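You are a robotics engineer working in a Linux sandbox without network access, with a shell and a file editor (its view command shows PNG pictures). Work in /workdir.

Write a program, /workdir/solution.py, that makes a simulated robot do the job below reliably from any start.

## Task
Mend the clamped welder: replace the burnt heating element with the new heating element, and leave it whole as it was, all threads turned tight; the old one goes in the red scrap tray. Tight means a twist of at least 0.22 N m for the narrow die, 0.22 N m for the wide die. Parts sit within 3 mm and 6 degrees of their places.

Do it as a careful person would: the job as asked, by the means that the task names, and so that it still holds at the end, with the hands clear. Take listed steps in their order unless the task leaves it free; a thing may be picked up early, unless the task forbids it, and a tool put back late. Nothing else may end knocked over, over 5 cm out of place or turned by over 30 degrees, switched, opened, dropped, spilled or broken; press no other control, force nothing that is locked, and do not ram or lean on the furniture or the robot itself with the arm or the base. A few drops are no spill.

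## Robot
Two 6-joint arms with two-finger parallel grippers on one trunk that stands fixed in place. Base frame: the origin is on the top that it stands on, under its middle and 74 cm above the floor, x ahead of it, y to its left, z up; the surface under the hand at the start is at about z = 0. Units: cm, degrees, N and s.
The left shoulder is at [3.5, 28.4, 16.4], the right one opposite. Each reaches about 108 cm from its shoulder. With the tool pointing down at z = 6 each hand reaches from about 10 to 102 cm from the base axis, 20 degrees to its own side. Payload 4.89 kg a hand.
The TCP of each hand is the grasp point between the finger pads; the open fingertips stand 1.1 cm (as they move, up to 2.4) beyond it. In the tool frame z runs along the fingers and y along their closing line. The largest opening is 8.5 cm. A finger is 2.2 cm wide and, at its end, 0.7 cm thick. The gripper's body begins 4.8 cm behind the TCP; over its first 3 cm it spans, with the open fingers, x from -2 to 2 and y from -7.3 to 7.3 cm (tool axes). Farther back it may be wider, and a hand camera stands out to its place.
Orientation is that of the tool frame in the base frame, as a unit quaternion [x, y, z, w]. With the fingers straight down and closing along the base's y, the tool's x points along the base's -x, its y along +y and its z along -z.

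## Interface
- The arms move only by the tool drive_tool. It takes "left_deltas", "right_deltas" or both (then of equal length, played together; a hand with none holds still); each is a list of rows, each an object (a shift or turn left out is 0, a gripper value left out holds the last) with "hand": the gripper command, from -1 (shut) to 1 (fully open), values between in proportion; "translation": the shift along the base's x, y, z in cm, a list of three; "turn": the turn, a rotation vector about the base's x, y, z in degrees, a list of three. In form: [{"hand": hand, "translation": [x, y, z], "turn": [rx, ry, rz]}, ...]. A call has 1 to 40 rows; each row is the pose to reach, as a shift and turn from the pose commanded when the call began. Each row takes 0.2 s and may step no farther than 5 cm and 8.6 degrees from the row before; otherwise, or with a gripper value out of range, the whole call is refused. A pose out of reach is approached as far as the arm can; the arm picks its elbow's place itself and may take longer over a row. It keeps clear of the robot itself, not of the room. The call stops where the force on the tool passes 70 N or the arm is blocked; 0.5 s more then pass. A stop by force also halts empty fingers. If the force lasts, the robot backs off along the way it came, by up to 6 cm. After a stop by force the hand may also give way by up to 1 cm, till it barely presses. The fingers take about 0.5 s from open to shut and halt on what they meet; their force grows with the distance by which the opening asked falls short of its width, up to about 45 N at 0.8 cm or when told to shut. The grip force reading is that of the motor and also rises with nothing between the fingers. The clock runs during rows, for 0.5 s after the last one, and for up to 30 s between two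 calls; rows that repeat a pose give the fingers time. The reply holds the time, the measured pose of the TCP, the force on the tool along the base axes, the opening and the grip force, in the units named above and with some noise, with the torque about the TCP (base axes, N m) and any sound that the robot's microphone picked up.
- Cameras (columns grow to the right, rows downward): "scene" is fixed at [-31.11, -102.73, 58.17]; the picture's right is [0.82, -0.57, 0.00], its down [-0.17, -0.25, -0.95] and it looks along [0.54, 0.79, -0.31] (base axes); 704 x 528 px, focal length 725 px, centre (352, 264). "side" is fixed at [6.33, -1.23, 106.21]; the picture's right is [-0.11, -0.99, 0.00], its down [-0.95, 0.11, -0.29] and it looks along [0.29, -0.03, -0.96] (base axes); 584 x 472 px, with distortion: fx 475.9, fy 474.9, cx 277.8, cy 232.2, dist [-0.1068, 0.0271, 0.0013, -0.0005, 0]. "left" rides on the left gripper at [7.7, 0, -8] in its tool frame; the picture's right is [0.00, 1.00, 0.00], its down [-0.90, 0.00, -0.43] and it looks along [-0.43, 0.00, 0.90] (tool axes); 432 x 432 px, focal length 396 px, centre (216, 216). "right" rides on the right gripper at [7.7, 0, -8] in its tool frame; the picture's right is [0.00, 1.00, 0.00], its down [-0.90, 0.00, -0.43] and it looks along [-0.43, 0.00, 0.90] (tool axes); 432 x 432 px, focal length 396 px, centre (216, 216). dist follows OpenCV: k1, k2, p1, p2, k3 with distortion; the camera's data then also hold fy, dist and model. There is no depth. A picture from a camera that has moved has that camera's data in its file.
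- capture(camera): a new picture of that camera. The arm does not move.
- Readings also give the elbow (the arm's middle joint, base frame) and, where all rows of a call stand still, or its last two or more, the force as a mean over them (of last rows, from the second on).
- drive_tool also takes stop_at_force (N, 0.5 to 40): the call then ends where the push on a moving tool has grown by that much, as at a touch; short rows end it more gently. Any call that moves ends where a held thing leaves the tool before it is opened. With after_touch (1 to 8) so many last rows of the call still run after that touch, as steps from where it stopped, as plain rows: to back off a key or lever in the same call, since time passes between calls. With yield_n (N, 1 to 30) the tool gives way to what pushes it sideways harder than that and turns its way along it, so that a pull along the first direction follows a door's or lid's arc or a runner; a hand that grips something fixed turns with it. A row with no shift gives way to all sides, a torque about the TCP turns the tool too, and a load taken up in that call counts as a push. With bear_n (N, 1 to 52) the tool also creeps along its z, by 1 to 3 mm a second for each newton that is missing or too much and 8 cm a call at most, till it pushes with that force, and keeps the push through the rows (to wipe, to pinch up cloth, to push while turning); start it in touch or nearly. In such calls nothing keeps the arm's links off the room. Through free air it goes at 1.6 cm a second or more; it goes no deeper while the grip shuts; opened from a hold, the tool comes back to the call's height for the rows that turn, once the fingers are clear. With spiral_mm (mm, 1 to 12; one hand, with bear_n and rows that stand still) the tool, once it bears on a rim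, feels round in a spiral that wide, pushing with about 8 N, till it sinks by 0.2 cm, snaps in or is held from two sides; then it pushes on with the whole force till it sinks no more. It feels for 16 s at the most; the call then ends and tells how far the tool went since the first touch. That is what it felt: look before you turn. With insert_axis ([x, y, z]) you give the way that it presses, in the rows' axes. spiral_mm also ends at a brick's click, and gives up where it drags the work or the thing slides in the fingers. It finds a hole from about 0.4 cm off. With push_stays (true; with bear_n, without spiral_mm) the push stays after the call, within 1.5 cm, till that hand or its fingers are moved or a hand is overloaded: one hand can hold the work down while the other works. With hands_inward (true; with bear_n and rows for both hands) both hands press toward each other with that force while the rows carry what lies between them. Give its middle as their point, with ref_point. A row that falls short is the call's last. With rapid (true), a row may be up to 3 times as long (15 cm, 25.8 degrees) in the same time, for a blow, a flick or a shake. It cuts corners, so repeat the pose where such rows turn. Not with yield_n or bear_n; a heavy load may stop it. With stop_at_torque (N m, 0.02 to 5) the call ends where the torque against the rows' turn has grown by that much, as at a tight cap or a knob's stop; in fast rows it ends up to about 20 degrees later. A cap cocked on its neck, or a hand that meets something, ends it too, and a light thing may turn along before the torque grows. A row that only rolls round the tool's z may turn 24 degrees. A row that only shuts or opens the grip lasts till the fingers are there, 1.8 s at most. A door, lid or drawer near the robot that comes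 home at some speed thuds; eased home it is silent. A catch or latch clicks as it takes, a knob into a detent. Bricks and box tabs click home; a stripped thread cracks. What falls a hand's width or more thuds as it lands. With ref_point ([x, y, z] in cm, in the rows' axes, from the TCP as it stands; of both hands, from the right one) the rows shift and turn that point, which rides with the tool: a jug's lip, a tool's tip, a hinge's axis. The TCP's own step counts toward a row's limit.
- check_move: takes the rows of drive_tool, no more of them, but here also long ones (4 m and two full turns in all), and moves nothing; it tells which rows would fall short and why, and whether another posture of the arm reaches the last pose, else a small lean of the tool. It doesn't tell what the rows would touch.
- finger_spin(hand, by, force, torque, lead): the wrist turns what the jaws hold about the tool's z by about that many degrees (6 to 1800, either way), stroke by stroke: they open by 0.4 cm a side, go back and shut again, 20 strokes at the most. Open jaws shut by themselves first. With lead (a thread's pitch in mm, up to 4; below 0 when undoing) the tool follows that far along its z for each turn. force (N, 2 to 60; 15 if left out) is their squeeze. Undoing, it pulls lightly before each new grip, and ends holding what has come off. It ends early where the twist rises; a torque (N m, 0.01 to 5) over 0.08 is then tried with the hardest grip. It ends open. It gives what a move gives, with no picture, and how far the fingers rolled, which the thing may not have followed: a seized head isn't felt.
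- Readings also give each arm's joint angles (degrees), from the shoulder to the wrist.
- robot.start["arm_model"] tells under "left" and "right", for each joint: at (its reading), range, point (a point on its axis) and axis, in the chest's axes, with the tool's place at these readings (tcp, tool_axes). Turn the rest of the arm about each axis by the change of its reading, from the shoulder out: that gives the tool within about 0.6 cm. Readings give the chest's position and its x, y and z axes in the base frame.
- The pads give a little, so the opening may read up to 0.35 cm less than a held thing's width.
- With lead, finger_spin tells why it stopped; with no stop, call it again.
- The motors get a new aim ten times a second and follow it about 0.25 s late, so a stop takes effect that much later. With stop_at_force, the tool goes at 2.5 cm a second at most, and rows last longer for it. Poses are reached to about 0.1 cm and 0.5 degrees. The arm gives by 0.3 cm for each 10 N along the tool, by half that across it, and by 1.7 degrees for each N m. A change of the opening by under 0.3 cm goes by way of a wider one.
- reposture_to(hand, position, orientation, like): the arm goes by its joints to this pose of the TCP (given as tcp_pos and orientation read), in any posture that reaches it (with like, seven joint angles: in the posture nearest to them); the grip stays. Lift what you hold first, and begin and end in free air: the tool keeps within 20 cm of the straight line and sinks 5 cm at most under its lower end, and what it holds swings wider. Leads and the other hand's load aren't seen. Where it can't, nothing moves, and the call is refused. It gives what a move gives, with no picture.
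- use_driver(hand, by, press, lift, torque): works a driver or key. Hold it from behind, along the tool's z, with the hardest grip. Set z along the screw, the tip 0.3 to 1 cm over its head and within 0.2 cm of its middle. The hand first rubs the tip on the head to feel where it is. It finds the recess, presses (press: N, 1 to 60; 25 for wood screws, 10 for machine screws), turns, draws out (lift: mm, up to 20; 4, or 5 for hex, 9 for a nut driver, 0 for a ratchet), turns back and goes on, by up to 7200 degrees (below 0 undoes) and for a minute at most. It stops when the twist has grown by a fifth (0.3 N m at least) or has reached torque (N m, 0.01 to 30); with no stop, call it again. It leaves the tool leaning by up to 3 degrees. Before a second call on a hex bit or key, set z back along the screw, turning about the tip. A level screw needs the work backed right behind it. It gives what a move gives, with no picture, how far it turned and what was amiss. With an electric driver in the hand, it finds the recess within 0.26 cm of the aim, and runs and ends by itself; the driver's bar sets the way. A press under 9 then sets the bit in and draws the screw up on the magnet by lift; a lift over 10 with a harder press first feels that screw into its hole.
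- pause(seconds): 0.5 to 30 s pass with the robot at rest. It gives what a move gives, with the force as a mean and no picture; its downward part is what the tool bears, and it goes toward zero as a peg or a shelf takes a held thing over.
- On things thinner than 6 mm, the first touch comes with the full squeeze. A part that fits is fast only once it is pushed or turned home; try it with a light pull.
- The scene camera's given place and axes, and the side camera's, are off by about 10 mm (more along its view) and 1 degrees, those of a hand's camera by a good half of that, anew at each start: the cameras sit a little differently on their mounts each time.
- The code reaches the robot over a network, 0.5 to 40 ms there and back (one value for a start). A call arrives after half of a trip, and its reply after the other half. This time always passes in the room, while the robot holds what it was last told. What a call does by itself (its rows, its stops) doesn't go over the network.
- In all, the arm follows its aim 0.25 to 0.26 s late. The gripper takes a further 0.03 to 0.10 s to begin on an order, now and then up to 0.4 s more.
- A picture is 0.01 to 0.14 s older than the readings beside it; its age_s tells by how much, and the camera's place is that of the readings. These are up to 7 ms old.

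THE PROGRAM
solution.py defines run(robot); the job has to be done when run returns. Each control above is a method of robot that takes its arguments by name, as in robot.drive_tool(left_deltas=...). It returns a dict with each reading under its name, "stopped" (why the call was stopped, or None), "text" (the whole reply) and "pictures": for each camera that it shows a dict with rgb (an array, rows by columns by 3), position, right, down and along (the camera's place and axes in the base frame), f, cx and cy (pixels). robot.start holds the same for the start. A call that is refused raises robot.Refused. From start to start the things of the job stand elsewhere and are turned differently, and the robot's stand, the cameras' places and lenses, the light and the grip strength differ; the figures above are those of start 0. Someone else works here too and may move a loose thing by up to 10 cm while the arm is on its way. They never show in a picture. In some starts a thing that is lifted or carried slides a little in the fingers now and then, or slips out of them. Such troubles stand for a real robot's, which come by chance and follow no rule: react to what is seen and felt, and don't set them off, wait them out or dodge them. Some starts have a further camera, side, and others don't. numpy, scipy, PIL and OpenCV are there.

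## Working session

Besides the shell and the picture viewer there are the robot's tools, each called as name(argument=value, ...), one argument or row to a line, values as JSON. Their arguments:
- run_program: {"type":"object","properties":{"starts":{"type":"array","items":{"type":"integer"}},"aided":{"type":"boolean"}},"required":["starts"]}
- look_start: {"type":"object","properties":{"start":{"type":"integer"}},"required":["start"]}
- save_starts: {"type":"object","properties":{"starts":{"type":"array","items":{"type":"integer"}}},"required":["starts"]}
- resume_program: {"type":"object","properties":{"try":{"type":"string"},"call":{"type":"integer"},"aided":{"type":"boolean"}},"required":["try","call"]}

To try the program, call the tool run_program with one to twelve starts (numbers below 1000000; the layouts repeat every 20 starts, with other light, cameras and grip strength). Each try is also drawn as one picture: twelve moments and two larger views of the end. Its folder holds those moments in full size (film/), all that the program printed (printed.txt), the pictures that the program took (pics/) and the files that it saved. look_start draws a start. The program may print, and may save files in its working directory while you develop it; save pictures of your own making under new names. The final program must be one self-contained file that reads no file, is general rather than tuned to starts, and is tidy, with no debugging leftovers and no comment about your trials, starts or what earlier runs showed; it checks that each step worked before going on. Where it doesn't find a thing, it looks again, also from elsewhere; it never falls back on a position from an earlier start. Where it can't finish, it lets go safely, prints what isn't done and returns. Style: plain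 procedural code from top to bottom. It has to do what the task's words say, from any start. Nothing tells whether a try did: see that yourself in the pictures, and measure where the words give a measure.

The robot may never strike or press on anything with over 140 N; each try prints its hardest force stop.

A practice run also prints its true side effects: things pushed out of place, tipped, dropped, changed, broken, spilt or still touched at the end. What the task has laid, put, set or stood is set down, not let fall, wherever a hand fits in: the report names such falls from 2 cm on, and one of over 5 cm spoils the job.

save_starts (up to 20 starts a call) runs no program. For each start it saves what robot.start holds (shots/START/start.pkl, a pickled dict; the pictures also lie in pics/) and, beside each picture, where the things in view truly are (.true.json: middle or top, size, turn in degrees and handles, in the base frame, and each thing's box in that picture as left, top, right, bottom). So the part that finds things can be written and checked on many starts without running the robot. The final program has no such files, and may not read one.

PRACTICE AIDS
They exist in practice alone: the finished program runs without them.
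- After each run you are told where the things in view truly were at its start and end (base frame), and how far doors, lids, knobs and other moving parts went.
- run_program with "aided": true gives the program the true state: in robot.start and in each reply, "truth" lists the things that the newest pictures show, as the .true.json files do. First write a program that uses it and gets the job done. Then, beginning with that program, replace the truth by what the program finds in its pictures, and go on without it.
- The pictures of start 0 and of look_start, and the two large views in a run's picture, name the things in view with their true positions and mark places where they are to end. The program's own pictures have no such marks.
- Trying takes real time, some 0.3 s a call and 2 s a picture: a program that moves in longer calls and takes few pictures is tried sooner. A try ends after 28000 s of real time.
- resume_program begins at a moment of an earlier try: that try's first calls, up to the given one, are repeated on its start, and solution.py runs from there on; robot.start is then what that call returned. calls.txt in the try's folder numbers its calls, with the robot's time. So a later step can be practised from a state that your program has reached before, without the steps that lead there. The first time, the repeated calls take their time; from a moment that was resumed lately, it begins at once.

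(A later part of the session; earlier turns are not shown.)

```bash
cd /workdir; cat src/60_job*; cat dev/build.sh dev/footer.py dev/x2.py
```

```text
# ---------------------------------------------------------------- handling the parts

STROKE = 2 * 164
THREAD_PITCH, THREAD_LENGTH = 0.125, 0.8
STROKE_RISE = THREAD_PITCH * STROKE / 360
TIGHT = 0.40
TRIES = 6


def usual_grip(name):
    """The tool's pose in the part's frame for the grip that fits it: across its width, from above."""
    x, tips = PARTS[name].grip
    return frame((x, 0, tips + tip_reach(PARTS[name].size[1]))) @ TOOL_DOWN


def hand_clearance(job, tool, opening, width):
    """The least room between the fingers, open or shut, and the table or the welder."""
    points = carry(tool, joined(fingers(opening, 0), fingers(width, 0))["edges"][:, 0])
    return min(points[:, 2].min() - job.table, clearance(points, posed(BODY, job.welder)["solids"]).min())


def choose_grip(job, name):
    """A grip on a loose part that has room and hasn't failed: its name, the tool in the part's frame, the width."""
    width = PARTS[name].size[1]
    grips = [("usual", raised(usual_grip(name), rise), width) for rise in (0, 0.25, 0.5)]
    if PARTS[name].shape is ELEMENT:
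        grips += [(f"faces {turn}", upright(FLANGE, 0, 0.9 + tip_reach(0), turn) @ TOOL_DOWN, 0.56) for turn in (90, -90)]
    usable = []
    for kind, grip, across in grips:
        tool = job.places[name] @ grip
        if hand_clearance(job, tool, across + 1.2, across) > 0.08 and abs(wrist_angle(tool)) < WRIST_RANGE:
            usable.append((kind, grip, across))
    if not usable:
        raise Setback(f"there is no room to grip the {name}")
    return min(usable, key=lambda entry: job.blocked.count((name, entry[0])))


def is_seated(job, name, distance=0.25, angle=3.0):
    seat = seat_of(job, name)
    off, turn = apart(facing_like(name, job.places[name], seat), seat)
    return off < distance and turn < angle


def on_stud(job, name):
    off = carry(inverse(seat_of(job, name)), job.places[name][:3, 3])
    return name in (NARROW, WIDE) and np.linalg.norm(off[:2]) < 0.4 and off[2] < 1.2


def regrip_die(job, name, tool, wrist):
    """Lets the die go, rolls the wrist to an end of its range and grips it again."""
    width = PARTS[name].size[1]
    open_to(job, width + 1.2)
    roll(job, wrist - job.wrist)
    go(job, at_wrist(tool, wrist_angle(job.tool)))
    shut_on(job, name, width, inverse(usual_grip(name)))


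def unscrew(job, name):
    """Turns a die off its stud, stroke by stroke, until it follows a light pull."""
    tool = job.places[name] @ usual_grip(name)
    for stroke in range(14):
        regrip_die(job, name, raised(tool, stroke * STROKE_RISE), -STROKE / 2)
        roll(job, STROKE, STROKE_RISE)
        if not feel(job, (0, 0, 1.2), 10, 0.15):
            job.strokes[name] = max(job.strokes.get(name, 0), stroke + 1)
            return
    raise Setback(f"the {name} doesn't come off")


def pick(job, name):
    """Grips a part where it lies and lifts it free.  Returns whether the grip is the usual one."""
    fitted = is_seated(job, name, 0.4, 4) or on_stud(job, name)
    kind, grip, width = ("usual", usual_grip(name), PARTS[name].size[1]) if fitted else choose_grip(job, name)
    open_to(job, WIDEST)
    travel(job, job.places[name] @ grip @ frame((0, 0, -6)))
    seen = confirm(job, name, job.places[name], snap(job), job.views.pop(name, ()))
    if fitted:
        seen = at_height(seat_of(job, name), job.places[name][2, 3])
    job.places[name] = job.origin = seen
    tool = seen @ grip

    open_to(job, width + 1.3)
    depth = PARTS[name].size[2] - grip[2, 3] + 2.4 + 0.8
    go(job, tool @ frame((0, 0, -depth)))
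    if feel(job, tool[:3, 3] - job.tool[:3, 3], 8, 0.4) and apart(job.tool, tool)[0] > 0.4:
        job.blocked.append((name, kind))
        raise Setback(f"something is in the way of the fingers at the {name}")
    if on_stud(job, name):
        unscrew(job, name)
    else:
        settle(job, tool, 0.08)
        shut_on(job, name, width, inverse(job.tool) @ seen)
        job.in_hand = frame((0, -job.in_hand[1, 3] + inverse(grip)[1, 3], 0)) @ job.in_hand
    if feel(job, (over_everything(job, job.tool) - job.tool)[:3, 3], 35, 0.4):
        raise Setback(f"the {name} doesn't come free")
    return kind == "usual"


def release(job):
    name = job.held
    open_to(job, job.held_width + 1.1)
    go(job, raised(job.tool, PARTS[name].size[2] + 3))


def lower(job, place, force):
    """Lowers the held part, slowly at the last, until it bears on something.  Tells whether it does so at the place."""
    way = (place - job.places[job.held])[2, 3]
    touched = feel(job, (0, 0, way + 0.6), force, 0.3) or feel(job, (0, 0, -1.4), force, 0.1)
    return (job.places[job.held] - place)[2, 3] if touched else -math.inf


def set_down(job, place):
    """Carries the held part over a place and lowers it until it stands there."""
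    name = job.held
    transport(job, place)
    measure_in_hand(job)
    transport(job, place)
    if abs(lower(job, place, 3.5)) > 0.5:
        return False
    job.places[name] = at_height(upright(*job.places[name][:3, 3], yaw_of(job.places[name])), place[2, 3])
    release(job)
    return True


def park(job):
    """Sets the held part down on a free spot of the table."""
    name, tried = job.held, []
    while len(tried) < 3:
        tried.append(job.spots.pop(name) if name in job.spots else free_spot(job, name, tried))
        if set_down(job, tried[-1]):
            return
    raise Setback(f"the {name} can't be set down")


def scrap(job):
    """Lays the held element into the tray."""
    tray = facing_like(SCRAP, job.places[SCRAP], job.welder)
    transport(job, raised(tray, TRAY_FLOOR))
    job.places[SCRAP] = confirm(job, SCRAP, tray, snap(job), job.views.pop(SCRAP, ()))
    if not set_down(job, raised(job.places[SCRAP], TRAY_FLOOR)):
        raise Setback(f"the {job.held} doesn't go into the tray")


def hover(job, place):
    """Brings the held part exactly over a place, allowing for how it sits in the fingers."""
    transport(job, place)
    measure_in_hand(job)
    settle(job, over_everything(job, place @ inverse(job.in_hand)), 0.035)


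NUDGES = [frame((x, y, 0)) for x, y in [(0, 0), (0, 0), (-0.1, 0), (0.1, 0), (0, 0.08), (0, -0.08), (-0.2, 0), (0.2, 0)]]


def fit_part(job):
    """Lowers the held part into its seat, and checks there that it sits right."""
    name = job.held
    seat = seat_of(job, name)
    for nudge in NUDGES:
        hover(job, seat @ nudge)
        lower(job, seat, PARTS[name].push)
        if job.places[name][2, 3] < seat[2, 3] + 0.2:
            break
    else:
        raise Setback(f"the {name} doesn't go into its seat")
    release(job)
    job.places[name] = confirm(job, name, seat, snap(job))
    if not is_seated(job, name):
        raise Setback(f"the {name} doesn't sit right")


def twist(job):
    """The torque with which the hand turns a die on."""
    return job.reply["left_wrist_torque"][2]


def screw_on(job):
    """Starts the held die on its stud, runs it down and turns it tight."""
    name = job.held
    seat = seat_of(job, name)
    for nudge in NUDGES:
        hover(job, at_wrist(seat @ nudge @ usual_grip(name), STROKE / 2) @ inverse(usual_grip(name)))
        if np.linalg.norm(job.in_hand[:2, 3]) > 0.3 or tilt_of(job.in_hand @ TOOL_DOWN) > 3:
            raise Setback(f"the {name} sits askew in the fingers")
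        lower(job, raised(seat, THREAD_LENGTH), 5)
        height = job.places[name][2, 3]
        drive(job, [{"translation": [0, 0, -0.15]}])
        roll(job, -STROKE, -STROKE_RISE)
        if feel(job, (0, 0, 1.0), 10, 0.1):
            break
    else:
        raise Setback(f"the {name} doesn't take the thread")

    tool = at_height(seat, height) @ usual_grip(name)
    for stroke in range(1, 14):
        regrip_die(job, name, raised(tool, -stroke * STROKE_RISE), STROKE / 2)
        if stroke < job.strokes[name] - 1:
            ran = roll(job, -STROKE, -STROKE_RISE, stop_at_torque=0.2)
        else:
            ran = roll(job, 40 - STROKE, -STROKE_RISE, step=8, stop_at_torque=0.12)
        while not ran and twist(job) < TIGHT and job.wrist > 2 - WRIST_RANGE:
            drive(job, [{"turn": [0, 0, -2.5]}] * 2)
        if twist(job) >= TIGHT:
            break
    else:
        raise Setback(f"the {name} doesn't get tight")
    print(f"{name}: tight at {twist(job):.2f} N m")
    release(job)
    job.places[name] = seat


def put_back(job):
    set_down(job, job.origin)


def lower_and_open(job):
    feel(job, (0, 0, job.table - job.tool[2, 3]), 5, 0.4)
    open_to(job, WIDEST)


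def let_go(job):
    """Empties the hand in the safest way that works, and lifts it."""
    in_place = job.held and (on_stud(job, job.held) or is_seated(job, job.held, 0.6, 6))
    for way in (release if in_place else park, put_back, lower_and_open):
        if job.held:
            with suppress(Setback):
                way(job)
    open_to(job, max(job.gap, 3))
    with suppress(Setback):
        go(job, at_height(job.tool, max(job.tool[2, 3], job.table + 13)))


def move_part(job, name, put, *sought):
    """Finds the sought things, picks a part and puts it with the given step; after a setback it tries anew."""
    sought = list(sought)
    for _ in range(TRIES):
        try:
            while sought:
                locate(job, sought[-1])
                sought.pop()
            if pick(job, name):
                put(job)
                return
            park(job)
        except Setback as setback:
            print(f"setback: {setback}")
            let_go(job)
            sought = sought or [name]
    raise Setback(f"too many setbacks with the {name}")


# ---------------------------------------------------------------- the job

def prepare(job):
    stow_right_arm(job)
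    find_welder(job)
    map_table(job)
    for name in (NARROW, WIDE, GUARD, UPPER, PORCELAIN, BURNT):
        job.places[name] = seat_of(job, name)
    for name in (SCRAP, NEW):
        note_from_survey(job, name)
    for name in (UPPER, GUARD, PORCELAIN, WIDE, NARROW):
        job.spots[name] = free_spot(job, name)


def run(robot):
    job = SimpleNamespace(robot=robot, held=None, held_width=0.0, in_hand=np.eye(4), mount=np.eye(4),
                          origin=None, welder=None, table=0.0, bare=None, survey=[], places={}, spots={}, views={}, blocked=[], strokes={})
    read(job, robot.start)
    job.camera_in_tool = inverse(job.tool) @ make_view(robot.start["pictures"]["left"], job.tool, job.gap)["camera"]

    steps = [("find the welder", prepare, ())]
    steps += [(f"take off the {name}", move_part, (name, park)) for name in (NARROW, WIDE, GUARD, UPPER, PORCELAIN)]
    steps += [(f"put the {BURNT} in the tray", move_part, (BURNT, scrap, SCRAP)),
              (f"fit the {NEW}", move_part, (NEW, fit_part, NEW))]
    steps += [(f"fit the {name}", move_part, (name, fit_part)) for name in (PORCELAIN, UPPER, GUARD)]
    steps += [(f"screw on the {name}", move_part, (name, screw_on)) for name in (WIDE, NARROW)]
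    for number, (title, step, arguments) in enumerate(steps):
        try:
            step(job, *arguments)
        except (Setback, robot.Refused) as setback:
            print(f"Stopped: {setback}. Not done: " + "; ".join(title for title, _, _ in steps[number:]) + ".")
            let_go(job)
            return
    go(job, raised(job.tool, 12))
    print("The welder is mended.")
#!/bin/bash
# dev/build.sh [final | extra.py]
cd /workdir; cat src/*.py > solution.py
if [ "$1" != final ]; then cat dev/footer.py $1 >> solution.py; fi
python3 -m py_compile solution.py && wc -l solution.py


# ---- development logging
import pickle as _pk, time as _time, traceback as _tb
_L = open('log.txt', 'w'); _REC = []; _S = dict(n=0, truth={}, clock=0)
np.set_printoptions(precision=2, suppress=True, linewidth=220)
def _log(*a): print('%4d %6.1f' % (_S['n'], _S['clock']), *a, file=_L, flush=True)
_print = print
def print(*a, **k):
    if 'file' in k: return _print(*a, **k)
    _log('PRINT', *a)
    if 'tight at' not in str(a[0]): _print(*a)
def _ps(p): return '%s y%.1f t%.1f' % (p[:3, 3], yaw_of(p), tilt_of(p))
def _tr(name):
    t = _S['truth'].get('red scrap tray' if name == SCRAP else name)
    return t and 'T %s y%s t%s z%s' % (t['centre'], t['yaw'], t['tilt'], t['foot_top_z'])
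class _Proxy:
    def __init__(s, r): s.r = r; s.start = r.start; s.Refused = r.Refused
    def __getattr__(s, k):
        def f(**a):
            _S['n'] += 1
            r = getattr(s.r, k)(**a); _S['clock'] = r.get('clock', _S['clock'])
            if k == 'capture': _S['truth'] = {t['name']: t for t in r.get('truth') or [] if 'centre' in t}
            if k == 'check_move': _log('check', r['text'][:160].replace('\n', ' '))
            if k == 'drive_tool':
                rows = a.get('left_deltas') or [{}]; h = [l for l in r['text'].split('\n') if l.startswith('heard')]
                _log('  .', len(rows), {q: np.round(v, 2).tolist() for q, v in rows[-1].items()}, {q: v for q, v in a.items() if 'deltas' not in q}, r['left_tcp_pos'], 'F', r['left_ft_force'], 'T', r['left_wrist_torque'], 'g', r['left_finger_gap'], r['left_finger_force'], 'j', r['left_joint angles'][-1], (r['stopped'] or '')[:90], *h)
            return r
        return f
def _wrap(name, after):
    g = globals()[name]
    def f(*a, **k):
        try: out = g(*a, **k)
        except Setback as e: _log(name, 'RAISED', e); raise
        after(out, *a, **k); return out
    globals()[name] = f
def _snap(v, job):
    v['n'] = _S['n']; import inspect
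    _REC.append(dict(n=_S['n'], tool=job.tool, gap=job.gap, held=job.held, in_hand=job.in_hand, truth=_S['truth'], mount=job.mount, welder=job.welder, places=dict(job.places), stack=[f.function for f in inspect.stack(0)[2:12] if f.function != 'f']))
    _pk.dump(_REC, open('rec.pkl', 'wb'))
_wrap('snap', _snap)
_wrap('best_fit', lambda o, job, sh, st, vs, *a: _log('    fit', len(st), [v['n'] for v in vs], _ps(o[0]), '%.2f' % o[1]))
_wrap('find_welder', lambda o, job: _log('WELDER', _ps(job.welder), job.mount[:3, 3], turn_of(job.mount), _tr(UPPER)))
_wrap('confirm', lambda o, job, name, pose, *a: _log('CONFIRM', name, _ps(o), 'd', (inverse(pose) @ o)[:3, 3], _tr(name)))
_wrap('locate', lambda o, job, name: _log('LOCATE', name, _ps(job.places[name]), _tr(name)))
_wrap('recognise', lambda o, job, name, *a: _log('RECOG', name, o[0] is not None and _ps(o[0]), '%.2f' % o[1]))
def _inh(o, job):
    d = usual_grip(job.held) @ job.in_hand
    _log('INHAND', job.held, d[:3, 3], turn_of(d), _ps(job.tool @ job.in_hand), _tr(job.held))
_wrap('measure_in_hand', _inh)
_wrap('free_spot', lambda o, job, name, *a: _log('SPOT', name, _ps(o)))
_wrap('choose_grip', lambda o, job, name: _log('GRIP', name, o[0], o[1][:3, 3]))
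_wrap('feel', lambda o, job, *a: job.held and _log('FEEL', job.held, o, _ps(job.places[job.held]), 'seat', (inverse(seat_of(job, job.held)) @ job.places[job.held])[:3, 3]))
_wrap('move_part', lambda o, job, name, put, *a: _log('DONE', name, put.__name__))
_run = run
def run(robot):
    try: _run(_Proxy(robot))
    except Exception: _log(_tb.format_exc()); _print('CRASH', _tb.format_exc()[-300:])
    _print('t=%.0f' % _S['clock'])

import random as _rd
_drive0 = drive
_H = dict(arm=None)
def drive(job, rows, **o):
    if _H['arm'] is not None and job.held and not o and len(rows) >= 3:
        dist = [np.linalg.norm(r['translation'][:2]) for r in rows]
        k = next((i for i, d in enumerate(dist) if d >= _H['arm']), None)
        if k is not None:
            _H['arm'] = None
            rows = [dict(r) for r in rows[:k + 3]]
            rows[k]['hand'] = min(1, 2 * (job.gap + 0.9) / WIDEST - 1)
            name, job.held = job.held, None
            _drive0(job, rows); _drive0(job, [{'hand': -1.0}])
            job.places[name] = job.tool @ job.in_hand
            _log('DROP', name, _ps(job.places[name]))
            raise Setback('dropped')
    return _drive0(job, rows, **o)
def _run(robot):
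    job = SimpleNamespace(robot=robot, held=None, held_width=0.0, in_hand=np.eye(4), mount=np.eye(4),
                          origin=None, welder=None, table=0.0, bare=None, survey=[], places={}, spots={}, views={}, blocked=[], strokes={})
    read(job, robot.start)
    job.camera_in_tool = inverse(job.tool) @ make_view(robot.start["pictures"]["left"], job.tool, job.gap)["camera"]
    prepare(job)
    _rd.seed(float(job.mount[0, 3]))
    for name in (NARROW, WIDE, GUARD, UPPER, PORCELAIN, BURNT):
        try:
            if name == BURNT: locate(job, SCRAP)
            pick(job, name)
            _H['arm'] = _rd.uniform(-1, 9)
            (scrap if name == BURNT else park)(job)
        except Setback as e:
            _log('SETBACK', e)
            if job.held or ('dropped' not in str(e) and 'slipped' not in str(e)): return
            go(job, raised(job.tool, 5)); open_to(job, WIDEST)
            p = job.places[name][:3, 3] * (1, 1, 0) + (0, 0, 2)
            vs = look_round(job, p, 34, 4)
            _log('LOST', name, [v['n'] for v in vs], _tr(name))
            t = _S['truth'].get(name)
            if t:
                job.places[name] = upright(*t['centre'][:2], t['foot_top_z'][0], t['yaw'])
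```

```bash
cd /workdir; cat dev/src_021/50_finding.py; cat dev/lost.py dev/off.py dev/p2.sh dev/t49.py dev/t50.py
```

```text
# ---------------------------------------------------------------- finding things

COARSE = [8, 8, 6, 6, 4, 4, 4, 3, 3, 3, 2, 2, 1.5, 1, 1]
FINE = [4, 4, 3, 3, 2, 2, 1.5, 1, 1]
LEVEL = [1, 1, 0.1, 0.5, 0.5, 5]
LOOSE = [2, 2, 2, 15, 10, 10]
SURVEY = [(34, 32), (34, 9), (34, -14)]
FARTHER = [(40, 37), (24, 38), (22, 16), (40, 10), (24, -8)]
SURE, PLAUSIBLE = 0.55, 0.38


def snap(job):
    return make_view(job.robot.capture(camera="left")["pictures"]["left"], job.tool, job.gap)


def look(job, point, distance, yaw=0.0, lean=25.0):
    """A picture of a point from this distance; at a lean of 25 the camera looks straight down."""
    tool = upright(0, 0, 0, yaw) @ frame(turn=(0, lean, 0)) @ TOOL_DOWN
    tool[:3, 3] = np.array(point) - carry(tool @ job.camera_in_tool, (0, 0, distance))
    travel(job, off_the_wall(job, tool, np.array(point)))
    drive(job, [{"translation": [0, 0, 0]}])
    return snap(job)


def best_fit(job, shape, starts, views, spread, reaches, screens=()):
    fits = [fit(shape, start, views, job.mount, spread, reaches, screens=screens) for start in starts]
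    pose, _, score = max(fits, key=lambda found: found[2])
    return pose, score


def find_welder(job):
    """Finds the welder and, from pictures all round it, how the camera really sits on the hand."""
    for spots in (SURVEY, FARTHER):
        surveyed = [look(job, (x, y, 0), 50) for x, y in spots]
        job.survey += surveyed
        starts = [start for view, spot in zip(surveyed, spots)
                  for start in search(WELDER, np.eye(4), view, job.mount, spot, 3, 2, cells=400)]
        fits = [fit(WELDER, start, surveyed, job.mount, [2, 2, 1, 0.01, 0.01, 3], COARSE, 0.3) for start in starts]
        rough, _, score = max(fits, key=lambda found: found[2])
        if score < PLAUSIBLE:
            continue
        views = [look(job, carry(rough, (x, 0, 5)), 25, yaw, lean)
                 for x, yaw, lean in [(8, 0, 25), (-3, 0, 0), (0, 90, 0), (6, 45, 20), (5, -90, 0),
                                      (2, -160, 15), (-2, -90, -15), (7, -90, 25)]]
        spread = [2, 2, 0.5, 0.01, 0.01, 3]
        pose, mount, _ = fit(WELDER, rough, views + surveyed, job.mount, spread, [20, 20, 16, 16, 12, 12] + COARSE, 0.6)
        pose, mount, score = fit(WELDER, pose, views + surveyed, mount, spread, FINE, 0.6)
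        if score > SURE:
            job.welder, job.mount, job.table = pose, mount, pose[2, 3]
            return
    raise Setback("the welder wasn't found")


def seat_of(job, name):
    return job.welder @ PARTS[name].seat


def screens_for(job, name):
    """The solids that may hide part of a thing: the welder and the other parts."""
    others = [posed(PARTS[other].shape, pose) for other, pose in job.places.items() if other not in (name, SCRAP)]
    return joined(posed(BODY, job.welder), *others)["solids"]


def colour_fits(job, name, pose, view):
    """Whether the picture shows the tray red, the burnt element dark or the new one bright at this pose."""
    if name not in (SCRAP, BURNT, NEW):
        return True
    rows = (-3, -1, 1, 3) if name == SCRAP else (-1.7, 1.7)
    points = [(x, y, 0.4) for x in np.arange(-7, 7, 0.5) for y in rows]
    pixels = project(view, inverse(view["camera"] @ job.mount) @ pose, points)
    colours = view["rgb"][tuple(pixels[in_picture(view, pixels)].round().astype(int).T[::-1])].astype(float)
    if not len(colours):
        return False
    if name == SCRAP:
        return np.mean(colours[:, 0] > 1.8 * colours[:, 1:].max(1)) > 0.4
    return (np.median(colours.mean(1)) < 0.6 * np.median(view["rgb"].mean(2))) == (name == BURNT)


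def facing_like(name, pose, model):
    """Of the poses that look the same for this thing, the one nearest in yaw to model."""
    symmetry = PARTS[name].symmetry
    turn = yaw_of(inverse(pose) @ model)
    return pose @ upright(0, 0, 0, symmetry * round(turn / symmetry) if symmetry else turn)


def recognise(job, name, views, middle):
    """The best pose of a loose thing in these views, and its score."""
    thing = PARTS[name]
    element = thing.shape is ELEMENT
    yaw_step = 360 if not thing.symmetry else 3 if thing.size[0] > 10 else 6
    rest = frame((0, 0, job.table + 0.7 * element))
    variants = [(-0.7, 0), (0.7, 0), (0, 15), (0, -15)] if element else [(0, 0)]
    spread = LEVEL if name == SCRAP else LOOSE
    screens = screens_for(job, name)
    best, best_score = None, 0.0
    for place in search(thing.shape, rest, views[0], job.mount, middle, yaw_step, 4):
        ray = views[0]["camera"][:3, 3] - place[:3, 3]
        starts = [frame(ray * rise / ray[2]) @ place @ frame(turn=(tilt, 0, 0)) for rise, tilt in variants]
        pose, score = best_fit(job, thing.shape, starts, views, spread, COARSE, screens)
        if score > best_score and colour_fits(job, name, pose, views[0]):
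            best, best_score = pose, score
    return best, best_score


def locate(job, name):
    """Finds a loose thing: first where it last was, then from high over the rest of the table."""
    yaw = yaw_of(job.welder) if job.held else 0

    def from_near(guess):
        for _ in range(3):
            middle = (*guess[:2, 3], job.table + 1)
            aim = np.minimum(middle, job.welder[:3, 3] + (10, 38, 1))
            views = [look(job, aim, 36, yaw, 25), look(job, aim, 32, yaw, 0)]
            guess, score = recognise(job, name, views, middle)
            if score < PLAUSIBLE or np.linalg.norm(guess[:2, 3] - middle[:2]) < 5:
                break
        return score, guess, views

    found = [from_near(job.places[name])] if name in job.places else []
    for x, y in SURVEY + FARTHER:
        if any(score > SURE for score, _, _ in found):
            break
        guess, score = recognise(job, name, [look(job, (x, y, job.table), 50, yaw)], (x, y))
        if score > PLAUSIBLE and guess[0, 3] < job.welder[0, 3] + 25:
            found.append(from_near(guess))
    score, pose, views = max(found, key=lambda entry: entry[0], default=(0, None, None))
    if score < PLAUSIBLE:
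        raise Setback(f"the {name} wasn't found")
    job.places[name] = facing_like(name, pose, job.places.get(name, job.welder))
    job.views[name] = views


def note_from_survey(job, name):
    """Notes where a thing lies if the first pictures show it."""
    found = [recognise(job, name, [view], view["camera"][:2, 3]) for view in job.survey]
    pose, score = max(found, key=lambda entry: entry[1])
    if score > PLAUSIBLE:
        job.places[name] = facing_like(name, pose, job.welder)


def confirm(job, name, pose, view, earlier=()):
    """Checks in a close picture that a thing lies at about this pose, and returns its exact pose."""
    spread = [0.5, 0.5, 0.5, 5, 5, 3] if earlier else LEVEL
    screens = screens_for(job, name)
    starts = [pose @ frame((x, y, 0)) for x, y in [(0, 0), (0.3, 0), (-0.3, 0), (0, 0.3), (0, -0.3)]]
    found, score = best_fit(job, PARTS[name].shape, starts, [view, *earlier], spread, COARSE, screens)
    if earlier:
        score = best_fit(job, PARTS[name].shape, [found], [view], LEVEL, FINE[4:], screens)[1]
    if score < PLAUSIBLE or apart(found, pose)[0] > 1.0 or name == SCRAP and not colour_fits(job, name, found, view):
        raise Setback(f"the {name} isn't where it was")
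    return facing_like(name, found, pose)


def measure_in_hand(job):
    """Measures how the held part sits in the fingers, where it can slide and swing between the pads."""
    name, expected = job.held, job.tool @ job.in_hand
    view = snap(job)
    pose, score = best_fit(job, PARTS[name].shape, [expected], [view], [0.3, 0.2, 0.02, 0.3, 0.5, 0.3], COARSE)
    starts = [job.tool @ frame((x, 0, z), (0, swing, 0)) @ job.in_hand
              for x, z, swing in [(-0.4, 0, 0), (0.4, 0, 0), (0, -0.4, 0), (0, 0.4, 0), (0, 0.8, 0),
                                  (0, 0, -6), (0, 0, 6), (0, 0, -14), (0, 0, 14)]]
    slid, slid_score = best_fit(job, PARTS[name].shape, starts, [view], [0.5, 0.2, 0.5, 0.3, 3, 0.3], [12, 12] + COARSE)
    if slid_score > score + 0.06:
        pose, score = slid, slid_score
    if score < 0.3:
        raise Setback(f"the {name} has shifted in the fingers")
    job.in_hand = inverse(job.tool) @ facing_like(name, pose, expected)


MAP_CELLS, MAP_CELL = 220, 0.5


def map_table(job):
    """Marks, on a grid in the welder's frame, where the first pictures show the colour of the bare table."""
    grid = level_grid((0, 0), MAP_CELLS, MAP_CELL, 0.0)
    layers = [resample(dict(view, rgb=cv2.blur(view["rgb"], (5, 5))), job.mount, carry(job.welder, grid))
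              for view in job.survey]
    colours, seen = map(np.array, zip(*layers))
    hues = colours / (colours.sum(3, keepdims=True) + 10.0)
    beside_welder = seen & (np.abs(grid[..., 1]) > 6) & (np.abs(grid[..., 1]) < 13)
    covered = seen & (np.linalg.norm(hues - np.median(hues[beside_welder], axis=0), axis=3) > 0.018)
    job.bare = seen.any(0) & ~ndimage.binary_opening(covered.any(0), np.ones((2, 2)))


def free_spot(job, name, avoid=()):
    """The nearest place on the bare table with room for a part and for the hand round it."""
    grid = level_grid((0, 0), MAP_CELLS, MAP_CELL, 0.0)
    points = carry(job.welder, grid)

    def beside(pose, length, width):
        local = np.abs(carry(inverse(pose), points))
        return (local[..., 0] < length / 2) & (local[..., 1] < width / 2)

    def room(free, length, width):
        return ndimage.minimum_filter(free, (int(width / MAP_CELL) | 1, int(length / MAP_CELL) | 1), mode="constant")

    length, width, _ = PARTS[name].size
    empty = job.bare.copy()
    for other, pose in [*job.places.items(), *job.spots.items()]:
        if other != name:
            empty &= ~beside(pose, *PARTS[other].size[:2])
    for pose in avoid:
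        empty &= ~beside(pose, length, width)
    fits = room(empty & ~beside(job.welder @ frame((10.5, 0, 0)), 39, 10), length + 5, 13.5)
    fits &= (points[..., 0] > 15) & (points[..., 0] < job.welder[0, 3] + 20) & (np.abs(grid[..., 0]) < 45)
    spots = grid[fits]
    spots = spots[np.argsort(np.linalg.norm(spots - PARTS[name].seat[:3, 3] + (0, 12, 0), axis=1))]
    while len(spots):
        pose = job.welder @ frame(spots[0])
        if reachable(job, pose @ usual_grip(name)):
            return pose
        spots = spots[np.linalg.norm(spots - spots[0], axis=1) > 4]
    raise Setback(f"there is no room for the {name} on the table")
exec(open('/workdir/dev/dv.py').read())
import re
def cases(pat='runs/022_start*'):
    out=[]
    for d in sorted(glob.glob('/workdir/'+pat)):
        R=run_views(d); idx={n:i for i,n in enumerate(R)}
        for l in open(d+'/log.txt'):
            m=re.search(r'LOST (.*) \[([\d, ]+)\] (T|None)',l)
            if m: 
                ns=eval(m.group(2)); out.append(dict(d=d,name=m.group(1),rs=[R[n] for n in ns],idx=[idx[n] for n in ns]))
    return out
def views_of(c): return [run_view(c['d'],r,i) for r,i in zip(c['rs'],c['idx'])]
exec(open('/workdir/dev/lost.py').read())
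for _f in ['40_motion','50_finding','60_job']: exec(open('/workdir/src/%s.py'%_f).read())
cv2.setNumThreads(1)
_G={}
def offjob(d,r,keep=lambda o,p:True):
    job=SimpleNamespace(welder=r['welder'],mount=r['mount'],table=r['welder'][2,3],places={o:p for o,p in r['places'].items() if keep(o,p)},chance=np.random.default_rng(0),held=None,blocked=[],gap=8.5,tool=r['tool'])
    if d not in _G:
        R=list(run_views(d).values()); V=[run_view(d,R[i],i) for i in range(3,11)]
        _G[d]=np.median(on_skin(job,WIDE,seat_of(job,WIDE),V,[v['tints'] for v in V]),0)
    job.grey=_G[d]; return job
#!/bin/bash
export OMP_NUM_THREADS=1 OPENBLAS_NUM_THREADS=1; cd /workdir; (python3 $1 0 "$2" > /tmp/a0 2>&1 & python3 $1 1 "$2" > /tmp/a1 2>&1; wait); cat /tmp/a0 /tmp/a1 | sort -k2,2 -k1,1n
exec(open('/workdir/dev/off.py').read())
exec(sys.argv[2] if len(sys.argv)>2 else '')
C=cases()
for k in range(int(sys.argv[1]),len(C),2):
    c=C[k]; name=c['name']; r=c['rs'][-1]; t=r['truth'].get(name)
    if not t or k in (24,25,55): continue
    V=views_of(c); job=offjob(c['d'],r,lambda o,p: o in (name,SCRAP,NEW) or apart(p,r['welder']@PARTS[o].seat)[0]<0.1)
    t0=time.time(); p,s=recognise(job,name,V)
    d=np.linalg.norm(carry(p,PARTS[name].middle)-t['centre']); dt=abs(tilt_of(p)-t['tilt'])
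    if name==PORCELAIN: dt=min(dt,abs(180-tilt_of(p)-t['tilt']))
    print(k,name[:6],'OK ' if d<0.4 and dt<6 else 'BAD','d%.1f'%d,'t%.0f/%d'%(tilt_of(p),t['tilt']),'%.2f'%s,'col %.2f'%np.mean(on_skin(job,name,p,V,[likeness(job,name,v) for v in V])),'%.0fs'%(time.time()-t0),flush=True)
exec(open('/workdir/dev/off.py').read())
exec(sys.argv[2] if len(sys.argv)>2 else '')
D=[d for d in sorted(glob.glob('/workdir/runs/02[12]_*')) if not d.endswith(('67','62'))]
for d in D[int(sys.argv[1])::2]:
    R=list(run_views(d).values()); r=R[-1]; V=[run_view(d,R[i],i) for i in range(3)]
    job=offjob(d,r); job.places={n:seat_of(job,n) for n in (NARROW,WIDE,GUARD,UPPER,PORCELAIN,BURNT)}
    for name,tn in ((SCRAP,'red scrap tray'),(NEW,NEW)):
        t=next((q['truth'][tn] for q in R if tn in q['truth']),None); t0=time.time(); o=[]
        for v in V:
            p,s=recognise(job,name,[v]); o.append('%.2f/%4.1f'%(s,np.linalg.norm(carry(p,PARTS[name].middle)[:2]-t['centre'][:2])))
        print(d[-2:],name[:3],*o,'%.0fs'%(time.time()-t0),flush=True)
```

View /workdir/start0/pics/000_side.png

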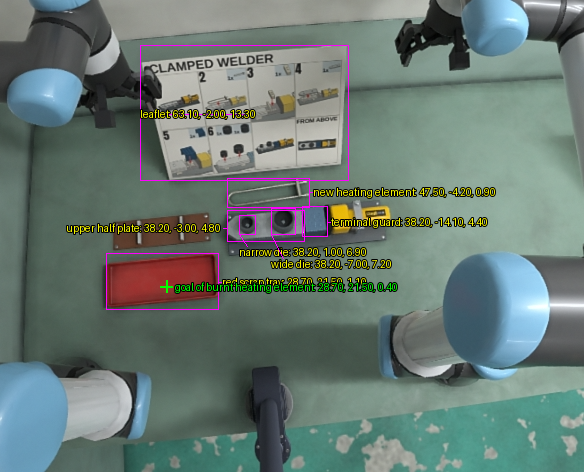

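```bash
cd /workdir; cat dev/dv.py dev/lg.sh; ls runs | tr '\n' ' '; for d in runs/022_*; do grep -h "LOST\|SETBACK" $d/log.txt | sed 's/^ *[0-9]* *[0-9.]* //' | sed "s|^|${d: -2} |" | sed 's/\[[0-9, ]*\] T/T/'; done
```

```text
import pickle,glob,sys,time
for _f in ['src/10_geometry.py','src/20_shapes.py','src/30_vision.py']: exec(open('/workdir/'+_f).read())
np.set_printoptions(precision=2,suppress=True,linewidth=200)
def load(path,gap=8.5):
    p=pickle.load(open(path,'rb')); T=np.eye(4); T[:3,3],T[:3,:3]=p['left']
    p['right']=np.cross(p['down'],p['along'])
    v=make_view(p,T,gap); v['truth']={t['name']:t for t in (p['truth'] or []) if 'centre' in t}; return v
def overlay(v,items,mount,sc=2,crop=None):
    im=cv2.resize(v['rgb'][:,:,::-1],None,fx=sc,fy=sc,interpolation=cv2.INTER_CUBIC)
    for shape,pose in items:
        P,px,n,off,m=match_edges(shape,pose,v,mount,1.0)
        for q,w in zip(px,m):
            c=((q+0.5)*sc-0.5)
            cv2.circle(im,(int(c[0]*16),int(c[1]*16)),14,(0,255,0) if w>0.5 else (255,0,255),-1,cv2.LINE_AA,4)
    return im
def sheet(ims,cols,out='/workdir/dev/v1.png'):
    ims=list(ims)
    H=max(i.shape[0] for i in ims); W=max(i.shape[1] for i in ims)
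    ims=[cv2.copyMakeBorder(i,0,H-i.shape[0],0,W-i.shape[1],0) for i in ims]
    while len(ims)%cols: ims.append(np.zeros_like(ims[0]))
    cv2.imwrite(out,np.vstack([np.hstack(ims[r:r+cols]) for r in range(0,len(ims),cols)]))
RUNS=sorted(glob.glob('/workdir/runs/01[56]_*'))
def true_welder(v):
    c=v['truth']['upper half plate']['centre']; return upright(c[0],c[1],0,-90)
import json
def run_views(d):
    out={}
    for r in pickle.load(open(d+'/rec.pkl','rb')):
        out[r['n']]=r
    return out
def run_view(d,r,idx):
    fs=sorted(glob.glob(d+'/pics/*_left.png'))[1:]
    f=fs[idx]; p=json.load(open(f[:-3]+'json')); p['rgb']=cv2.imread(f)[:,:,::-1]
    return make_view(p,r['tool'],r['gap'])
#!/bin/bash
# dev/lg.sh rundir from to  : compact log lines with drive calls
awk -v a=$2 -v b=$3 '($1>=a && $1<=b)' $1/log.txt | grep -v '    fit' | sed "s/'translation'/t/; s/'turn'/r/; s/stopped in row/S/; s/(left hand): //; s/the force on the tool changed by as much as was asked/touch/; s/'stop_at_force'/saf/; s/ {} / /" | cut -c1-${4:-210}
002_start0 003_start0 004_start0 005_start0 006_start0 007_start0 008_start0 009_start0 010_start0 011_start0 012_start0 013_start0 014_start0 015_start20 015_start21 015_start22 015_start23 015_start24 015_start25 015_start26 015_start27 015_start28 015_start29 016_start30 016_start31 016_start32 016_start33 016_start34 016_start35 016_start36 016_start37 016_start38 016_start39 017_start0 017_start27 018_start0 019_start0 019_start23 019_start27 020_start0 020_start23 020_start27 021_start41 021_start42 021_start43 021_start44 021_start45 021_start46 021_start47 021_start48 021_start49 021_start50 022_start60 022_start61 022_start62 022_start63 022_start64 022_start65 022_start66 022_start67 022_start68 022_start69 022_start70 022_start71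 60 SETBACK dropped
60 LOST narrow die T [19.2, 9.8, 1.8] y-49.0 t90 z[-0.7, 4.2]
60 SETBACK dropped
60 LOST wide die T [27.1, -7.0, 1.8] y136.0 t180 z[0.0, 3.5]
60 SETBACK dropped
60 LOST terminal guard T [30.7, -10.2, 2.8] y152.0 t109 z[0.0, 5.5]
60 SETBACK dropped
60 LOST upper half plate T [31.8, -2.0, 3.7] y-95.0 t22 z[0.0, 7.5]
60 SETBACK dropped
60 LOST porcelain bridge T [33.5, -12.6, 1.5] y-145.0 t90 z[0.8, 2.2]
60 SETBACK dropped
60 LOST burnt heating element T [34.3, 4.2, 4.7] y-70.0 t16 z[1.2, 8.3]
61 SETBACK dropped
61 LOST narrow die T [30.3, 1.5, 1.5] y106.0 t180 z[0.0, 2.9]
61 SETBACK dropped
61 LOST wide die T [38.2, -7.0, 7.9] y47.0 t0 z[6.2, 9.7]
61 SETBACK dropped
61 LOST terminal guard T [28.0, -13.9, 1.8] y-108.0 t180 z[0.0, 3.7]
61 SETBACK dropped
61 LOST upper half plate T [33.5, -3.2, 2.6] y-90.0 t55 z[0.0, 5.3]
61 SETBACK dropped
61 LOST porcelain bridge T [31.6, -16.3, 0.7] y164.0 t90 z[0.0, 1.4]
61 SETBACK dropped
61 LOST burnt heating element T [37.1, -1.7, 6.3] y-82.0 t30 z[3.8, 8.9]
62 SETBACK dropped
62 LOST narrow die T [26.5, 1.2, 1.5] y130.0 t180 z[0.0, 2.9]
62 SETBACK dropped
62 LOST wide die T [27.6, -6.9, 1.8] y136.0 t180 z[0.0, 3.5]
62 SETBACK dropped
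62 LOST terminal guard T [26.8, -19.0, 1.8] y-53.0 t180 z[0.0, 3.7]
62 SETBACK dropped
62 LOST upper half plate [232, 236, 240, 245] None
62 SETBACK dropped
62 LOST porcelain bridge [263, 268, 273, 278] None
62 SETBACK dropped
62 LOST burnt heating element [302, 306, 310, 315] None
63 SETBACK dropped
63 LOST narrow die T [27.3, -5.6, 1.8] y61.0 t90 z[-0.2, 3.7]
63 SETBACK dropped
63 LOST wide die T [30.6, -0.8, 2.5] y93.0 t90 z[-0.7, 5.7]
63 SETBACK dropped
63 LOST terminal guard T [30.3, -10.2, 1.8] y-92.0 t180 z[0.0, 3.7]
63 SETBACK dropped
63 LOST upper half plate T [26.6, 1.1, 0.6] y-104.0 t0 z[0.0, 1.2]
63 SETBACK dropped
63 LOST porcelain bridge T [27.6, -16.0, 0.7] y125.0 t90 z[0.0, 1.4]
63 SETBACK dropped
63 LOST burnt heating element T [37.9, 0.3, 5.1] y-88.0 t1 z[3.9, 6.3]
64 SETBACK dropped
64 LOST narrow die T [10.8, -22.1, 1.8] y-125.0 t90 z[-0.2, 3.7]
64 SETBACK dropped
64 LOST wide die T [21.9, -24.5, 2.5] y62.0 t90 z[-0.6, 5.7]
64 SETBACK dropped
64 LOST terminal guard T [29.9, -16.2, 1.8] y-98.0 t0 z[0.0, 3.7]
64 SETBACK dropped
64 LOST upper half plate T [27.3, -2.6, 0.6] y-80.0 t180 z[0.0, 1.2]
64 SETBACK dropped
64 LOST porcelain bridge T [32.3, -9.1, 1.0] y10.0 t38 z[0.0, 2.0]
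64 SETBACK dropped
64 LOST burnt heating element T [33.1, 2.2, 3.2] y-117.0 t67 z[0.1, 6.3]
65 SETBACK dropped
65 LOST narrow die T [29.8, 10.6, 1.5] y109.0 t180 z[0.0, 2.9]
65 SETBACK dropped
65 LOST wide die T [30.3, 2.7, 1.8] y42.0 t0 z[0.0, 3.5]
65 SETBACK dropped
65 LOST terminal guard T [25.8, -8.1, 2.3] y-115.0 t90 z[0.0, 4.6]
65 SETBACK dropped
65 LOST upper half plate T [32.6, 7.9, 3.5] y-92.0 t26 z[0.5, 6.5]
65 SETBACK dropped
65 LOST porcelain bridge T [30.4, -7.4, 2.2] y-98.0 t90 z[0.0, 4.4]
65 SETBACK dropped
65 LOST burnt heating element T [34.1, 13.6, 4.8] y-75.0 t11 z[2.7, 6.8]
66 SETBACK dropped
66 LOST narrow die T [30.7, 18.2, 1.5] y-28.0 t180 z[0.0, 2.9]
66 SETBACK dropped
66 LOST wide die T [23.0, 0.8, 1.8] y132.0 t180 z[0.0, 3.5]
66 SETBACK dropped
66 LOST terminal guard T [20.0, -9.0, 1.8] y-54.0 t180 z[0.0, 3.7]
66 SETBACK dropped
66 LOST upper half plate T [27.4, 6.9, 1.2] y-90.0 t13 z[0.0, 2.5]
66 SETBACK dropped
66 LOST porcelain bridge T [33.5, -5.0, 5.2] y92.0 t90 z[4.5, 5.9]
66 SETBACK dropped
66 LOST burnt heating element T [32.1, 8.1, 6.1] y-85.0 t41 z[3.7, 8.5]
68 SETBACK dropped
68 LOST narrow die T [31.6, 17.2, 1.8] y-6.0 t169 z[0.0, 3.6]
68 SETBACK dropped
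68 LOST wide die T [34.2, 5.2, 7.9] y33.0 t21 z[5.1, 10.7]
68 SETBACK dropped
68 LOST terminal guard T [23.6, -14.8, 2.3] y-30.0 t90 z[0.0, 4.6]
68 SETBACK dropped
68 LOST upper half plate T [26.9, 1.4, 3.4] y-105.0 t121 z[0.0, 6.8]
68 SETBACK dropped
68 LOST porcelain bridge T [30.2, -5.6, 1.4] y178.0 t180 z[0.8, 2.0]
68 SETBACK dropped
68 LOST burnt heating element T [29.9, 5.7, 3.2] y-96.0 t74 z[0.3, 6.0]
69 SETBACK dropped
69 LOST narrow die T [32.5, 10.4, 1.7] y-55.0 t170 z[0.0, 3.5]
69 SETBACK dropped
69 LOST wide die T [41.5, -1.1, 2.5] y90.0 t90 z[-1.0, 6.0]
69 SETBACK dropped
69 LOST terminal guard T [21.4, -6.0, 2.3] y-73.0 t90 z[0.0, 4.6]
69 SETBACK dropped
69 LOST upper half plate T [27.5, -3.4, 1.3] y-91.0 t14 z[0.0, 2.5]
69 SETBACK dropped
69 LOST porcelain bridge T [33.2, -10.4, 5.1] y-85.0 t0 z[4.5, 5.7]
69 SETBACK dropped
69 LOST burnt heating element T [33.1, -5.6, 5.0] y-90.0 t1 z[3.9, 6.1]
70 SETBACK dropped
70 LOST narrow die T [29.8, 6.0, 1.5] y40.0 t0 z[0.0, 2.9]
70 SETBACK dropped
70 LOST wide die T [5.1, -8.3, 2.5] y16.0 t90 z[-0.8, 5.8]
70 SETBACK dropped
70 LOST terminal guard T [25.4, -10.6, 1.8] y-83.0 t180 z[0.0, 3.7]
70 SETBACK dropped
70 LOST upper half plate T [30.1, 2.4, 2.2] y-96.0 t142 z[0.0, 4.5]
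70 SETBACK dropped
70 LOST porcelain bridge T [31.1, -18.2, 0.7] y-42.0 t90 z[0.0, 1.4]
70 SETBACK dropped
70 LOST burnt heating element T [34.1, 5.4, 3.2] y-95.0 t72 z[0.3, 6.0]
71 SETBACK dropped
71 LOST narrow die T [30.3, -0.7, 1.5] y178.0 t180 z[0.0, 2.9]
71 SETBACK dropped
71 LOST wide die T [30.4, -7.0, 2.5] y90.0 t90 z[-1.0, 6.0]
71 SETBACK dropped
71 LOST terminal guard T [27.4, -17.6, 2.3] y104.0 t90 z[0.0, 4.6]
71 SETBACK dropped
71 LOST upper half plate T [29.7, -3.1, 3.4] y-96.0 t21 z[-0.3, 7.1]
71 SETBACK dropped
71 LOST porcelain bridge T [37.1, -15.6, 4.8] y-88.0 t48 z[3.8, 5.7]
71 SETBACK dropped
71 LOST burnt heating element T [33.9, 1.4, 2.4] y-92.0 t136 z[-1.0, 5.9]
```

```bash
cd /workdir; ls runs/022_start67 runs/022_start67/film runs/022_start67/pics | head -60; grep -v "  \. \|    fit" runs/022_start67/log.txt | cut -c1-170 | awk '{k=$3; if(k=="check"){n++; if(n<8)print} else print}' | head -40; grep -c check runs/022_start67/log.txt; grep check runs/022_start67/log.txt | cut -c13-200 | sed 's/[0-9.]\+/N/g' | sort | uniq -c
```

```text
runs/022_start67:
calls.txt
film
film.png
log.txt
pics
printed.txt
rec.pkl
solution.py

runs/022_start67/film:
00_0s.png
01_5s.png
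02_12s.png
03_12s.png
04_25s.png
05_32s.png
06_41s.png
07_47s.png
08_54s.png
09_54s.png
10_71s.png
11_71s.png

runs/022_start67/pics:
000_left.json
000_left.png
000_right.json
000_right.png
000_scene.json
000_scene.png
000_side.json
000_side.png
005_left.json
005_left.png
008_left.json
008_left.png
012_left.json
012_left.png
016_left.json
016_left.png
019_left.json
019_left.png
023_left.json
023_left.png
026_left.json
026_left.png
031_left.json
031_left.png
035_left.json
035_left.png
038_left.json
038_left.png
042_left.json
042_left.png
  35   54.5 WELDER [28.23 -2.95 -0.  ] y-90.0 t0.0 [-0.05 -0.65  0.79] [ 0.56 -0.16  0.15] T [28.2, -3.0, 4.8] y-90.0 t0 z[4.2, 5.4]
  35   54.5 RECOG scrap tray [18.68 21.5  -0.14] y89.8 t0.7 0.64
  35   54.5 RECOG scrap tray [18.76 21.69 -0.03] y90.0 t0.4 0.65
  35   54.5 RECOG scrap tray False 0.00
  35   54.5 RECOG new heating element [39.37 25.6  -0.57] y-177.2 t1.9 0.74
  35   54.5 RECOG new heating element [39.28 26.13  0.57] y-179.2 t9.7 0.76
  35   54.5 RECOG new heating element [39.5  -7.13 -0.2 ] y-88.9 t5.4 0.44
  36   54.5 check every row is in reach
  37   54.5 check every row is in reach
  37   54.5 SPOT upper half plate [16.23 -3.44 -0.  ] y-90.0 t0.0
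  38   54.5 check every row is in reach
  39   54.5 check every row is in reach
  39   54.5 SPOT terminal guard [41.23 33.55 -0.  ] y-90.0 t0.0
  40   54.5 check every row is in reach
  41   54.5 check every row is in reach
  41   54.5 SPOT porcelain bridge [30.73 36.55 -0.  ] y-90.0 t0.0
  42   54.5 check every row is in reach
  43   54.5 SPOT wide die [39.73 41.05 -0.  ] y-90.0 t0.0
  45   54.5 free_spot RAISED there is no room for the narrow die on the table
  45   54.5 Traceback (most recent call last):
  File "solution.py", line 1225, in run
    try: _run(_Proxy(robot))
         ~~~~^^^^^^^^^^^^^^^
  File "solution.py", line 1251, in _run
    prepare(job)
    ~~~~~~~^^^^^
  File "solution.py", line 1145, in prepare
    job.spots[name] = free_spot(job, name)
                      ~~~~~~~~~^^^^^^^^^^^
  File "solution.py", line 1201, in f
    try: out = g(*a, **k)
               ~^^^^^^^^^
  File "solution.py", line 881, in free_spot
    raise Setback(f"there is no room for the {name} on the table")
<run_path>.Setback: there is no room for the narrow die on the table

10
      8 check every row is in reach
      1 check left hand would fall short: row N (row N: the arm would meet the robot's body; short by N cm and N degrees; no clear posture reaches the last pose from here
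      1 check left hand would fall short: row N, N (row N: the arm would meet the robot's body; short by N cm and N degrees; another posture of the arm reaches the last p
```

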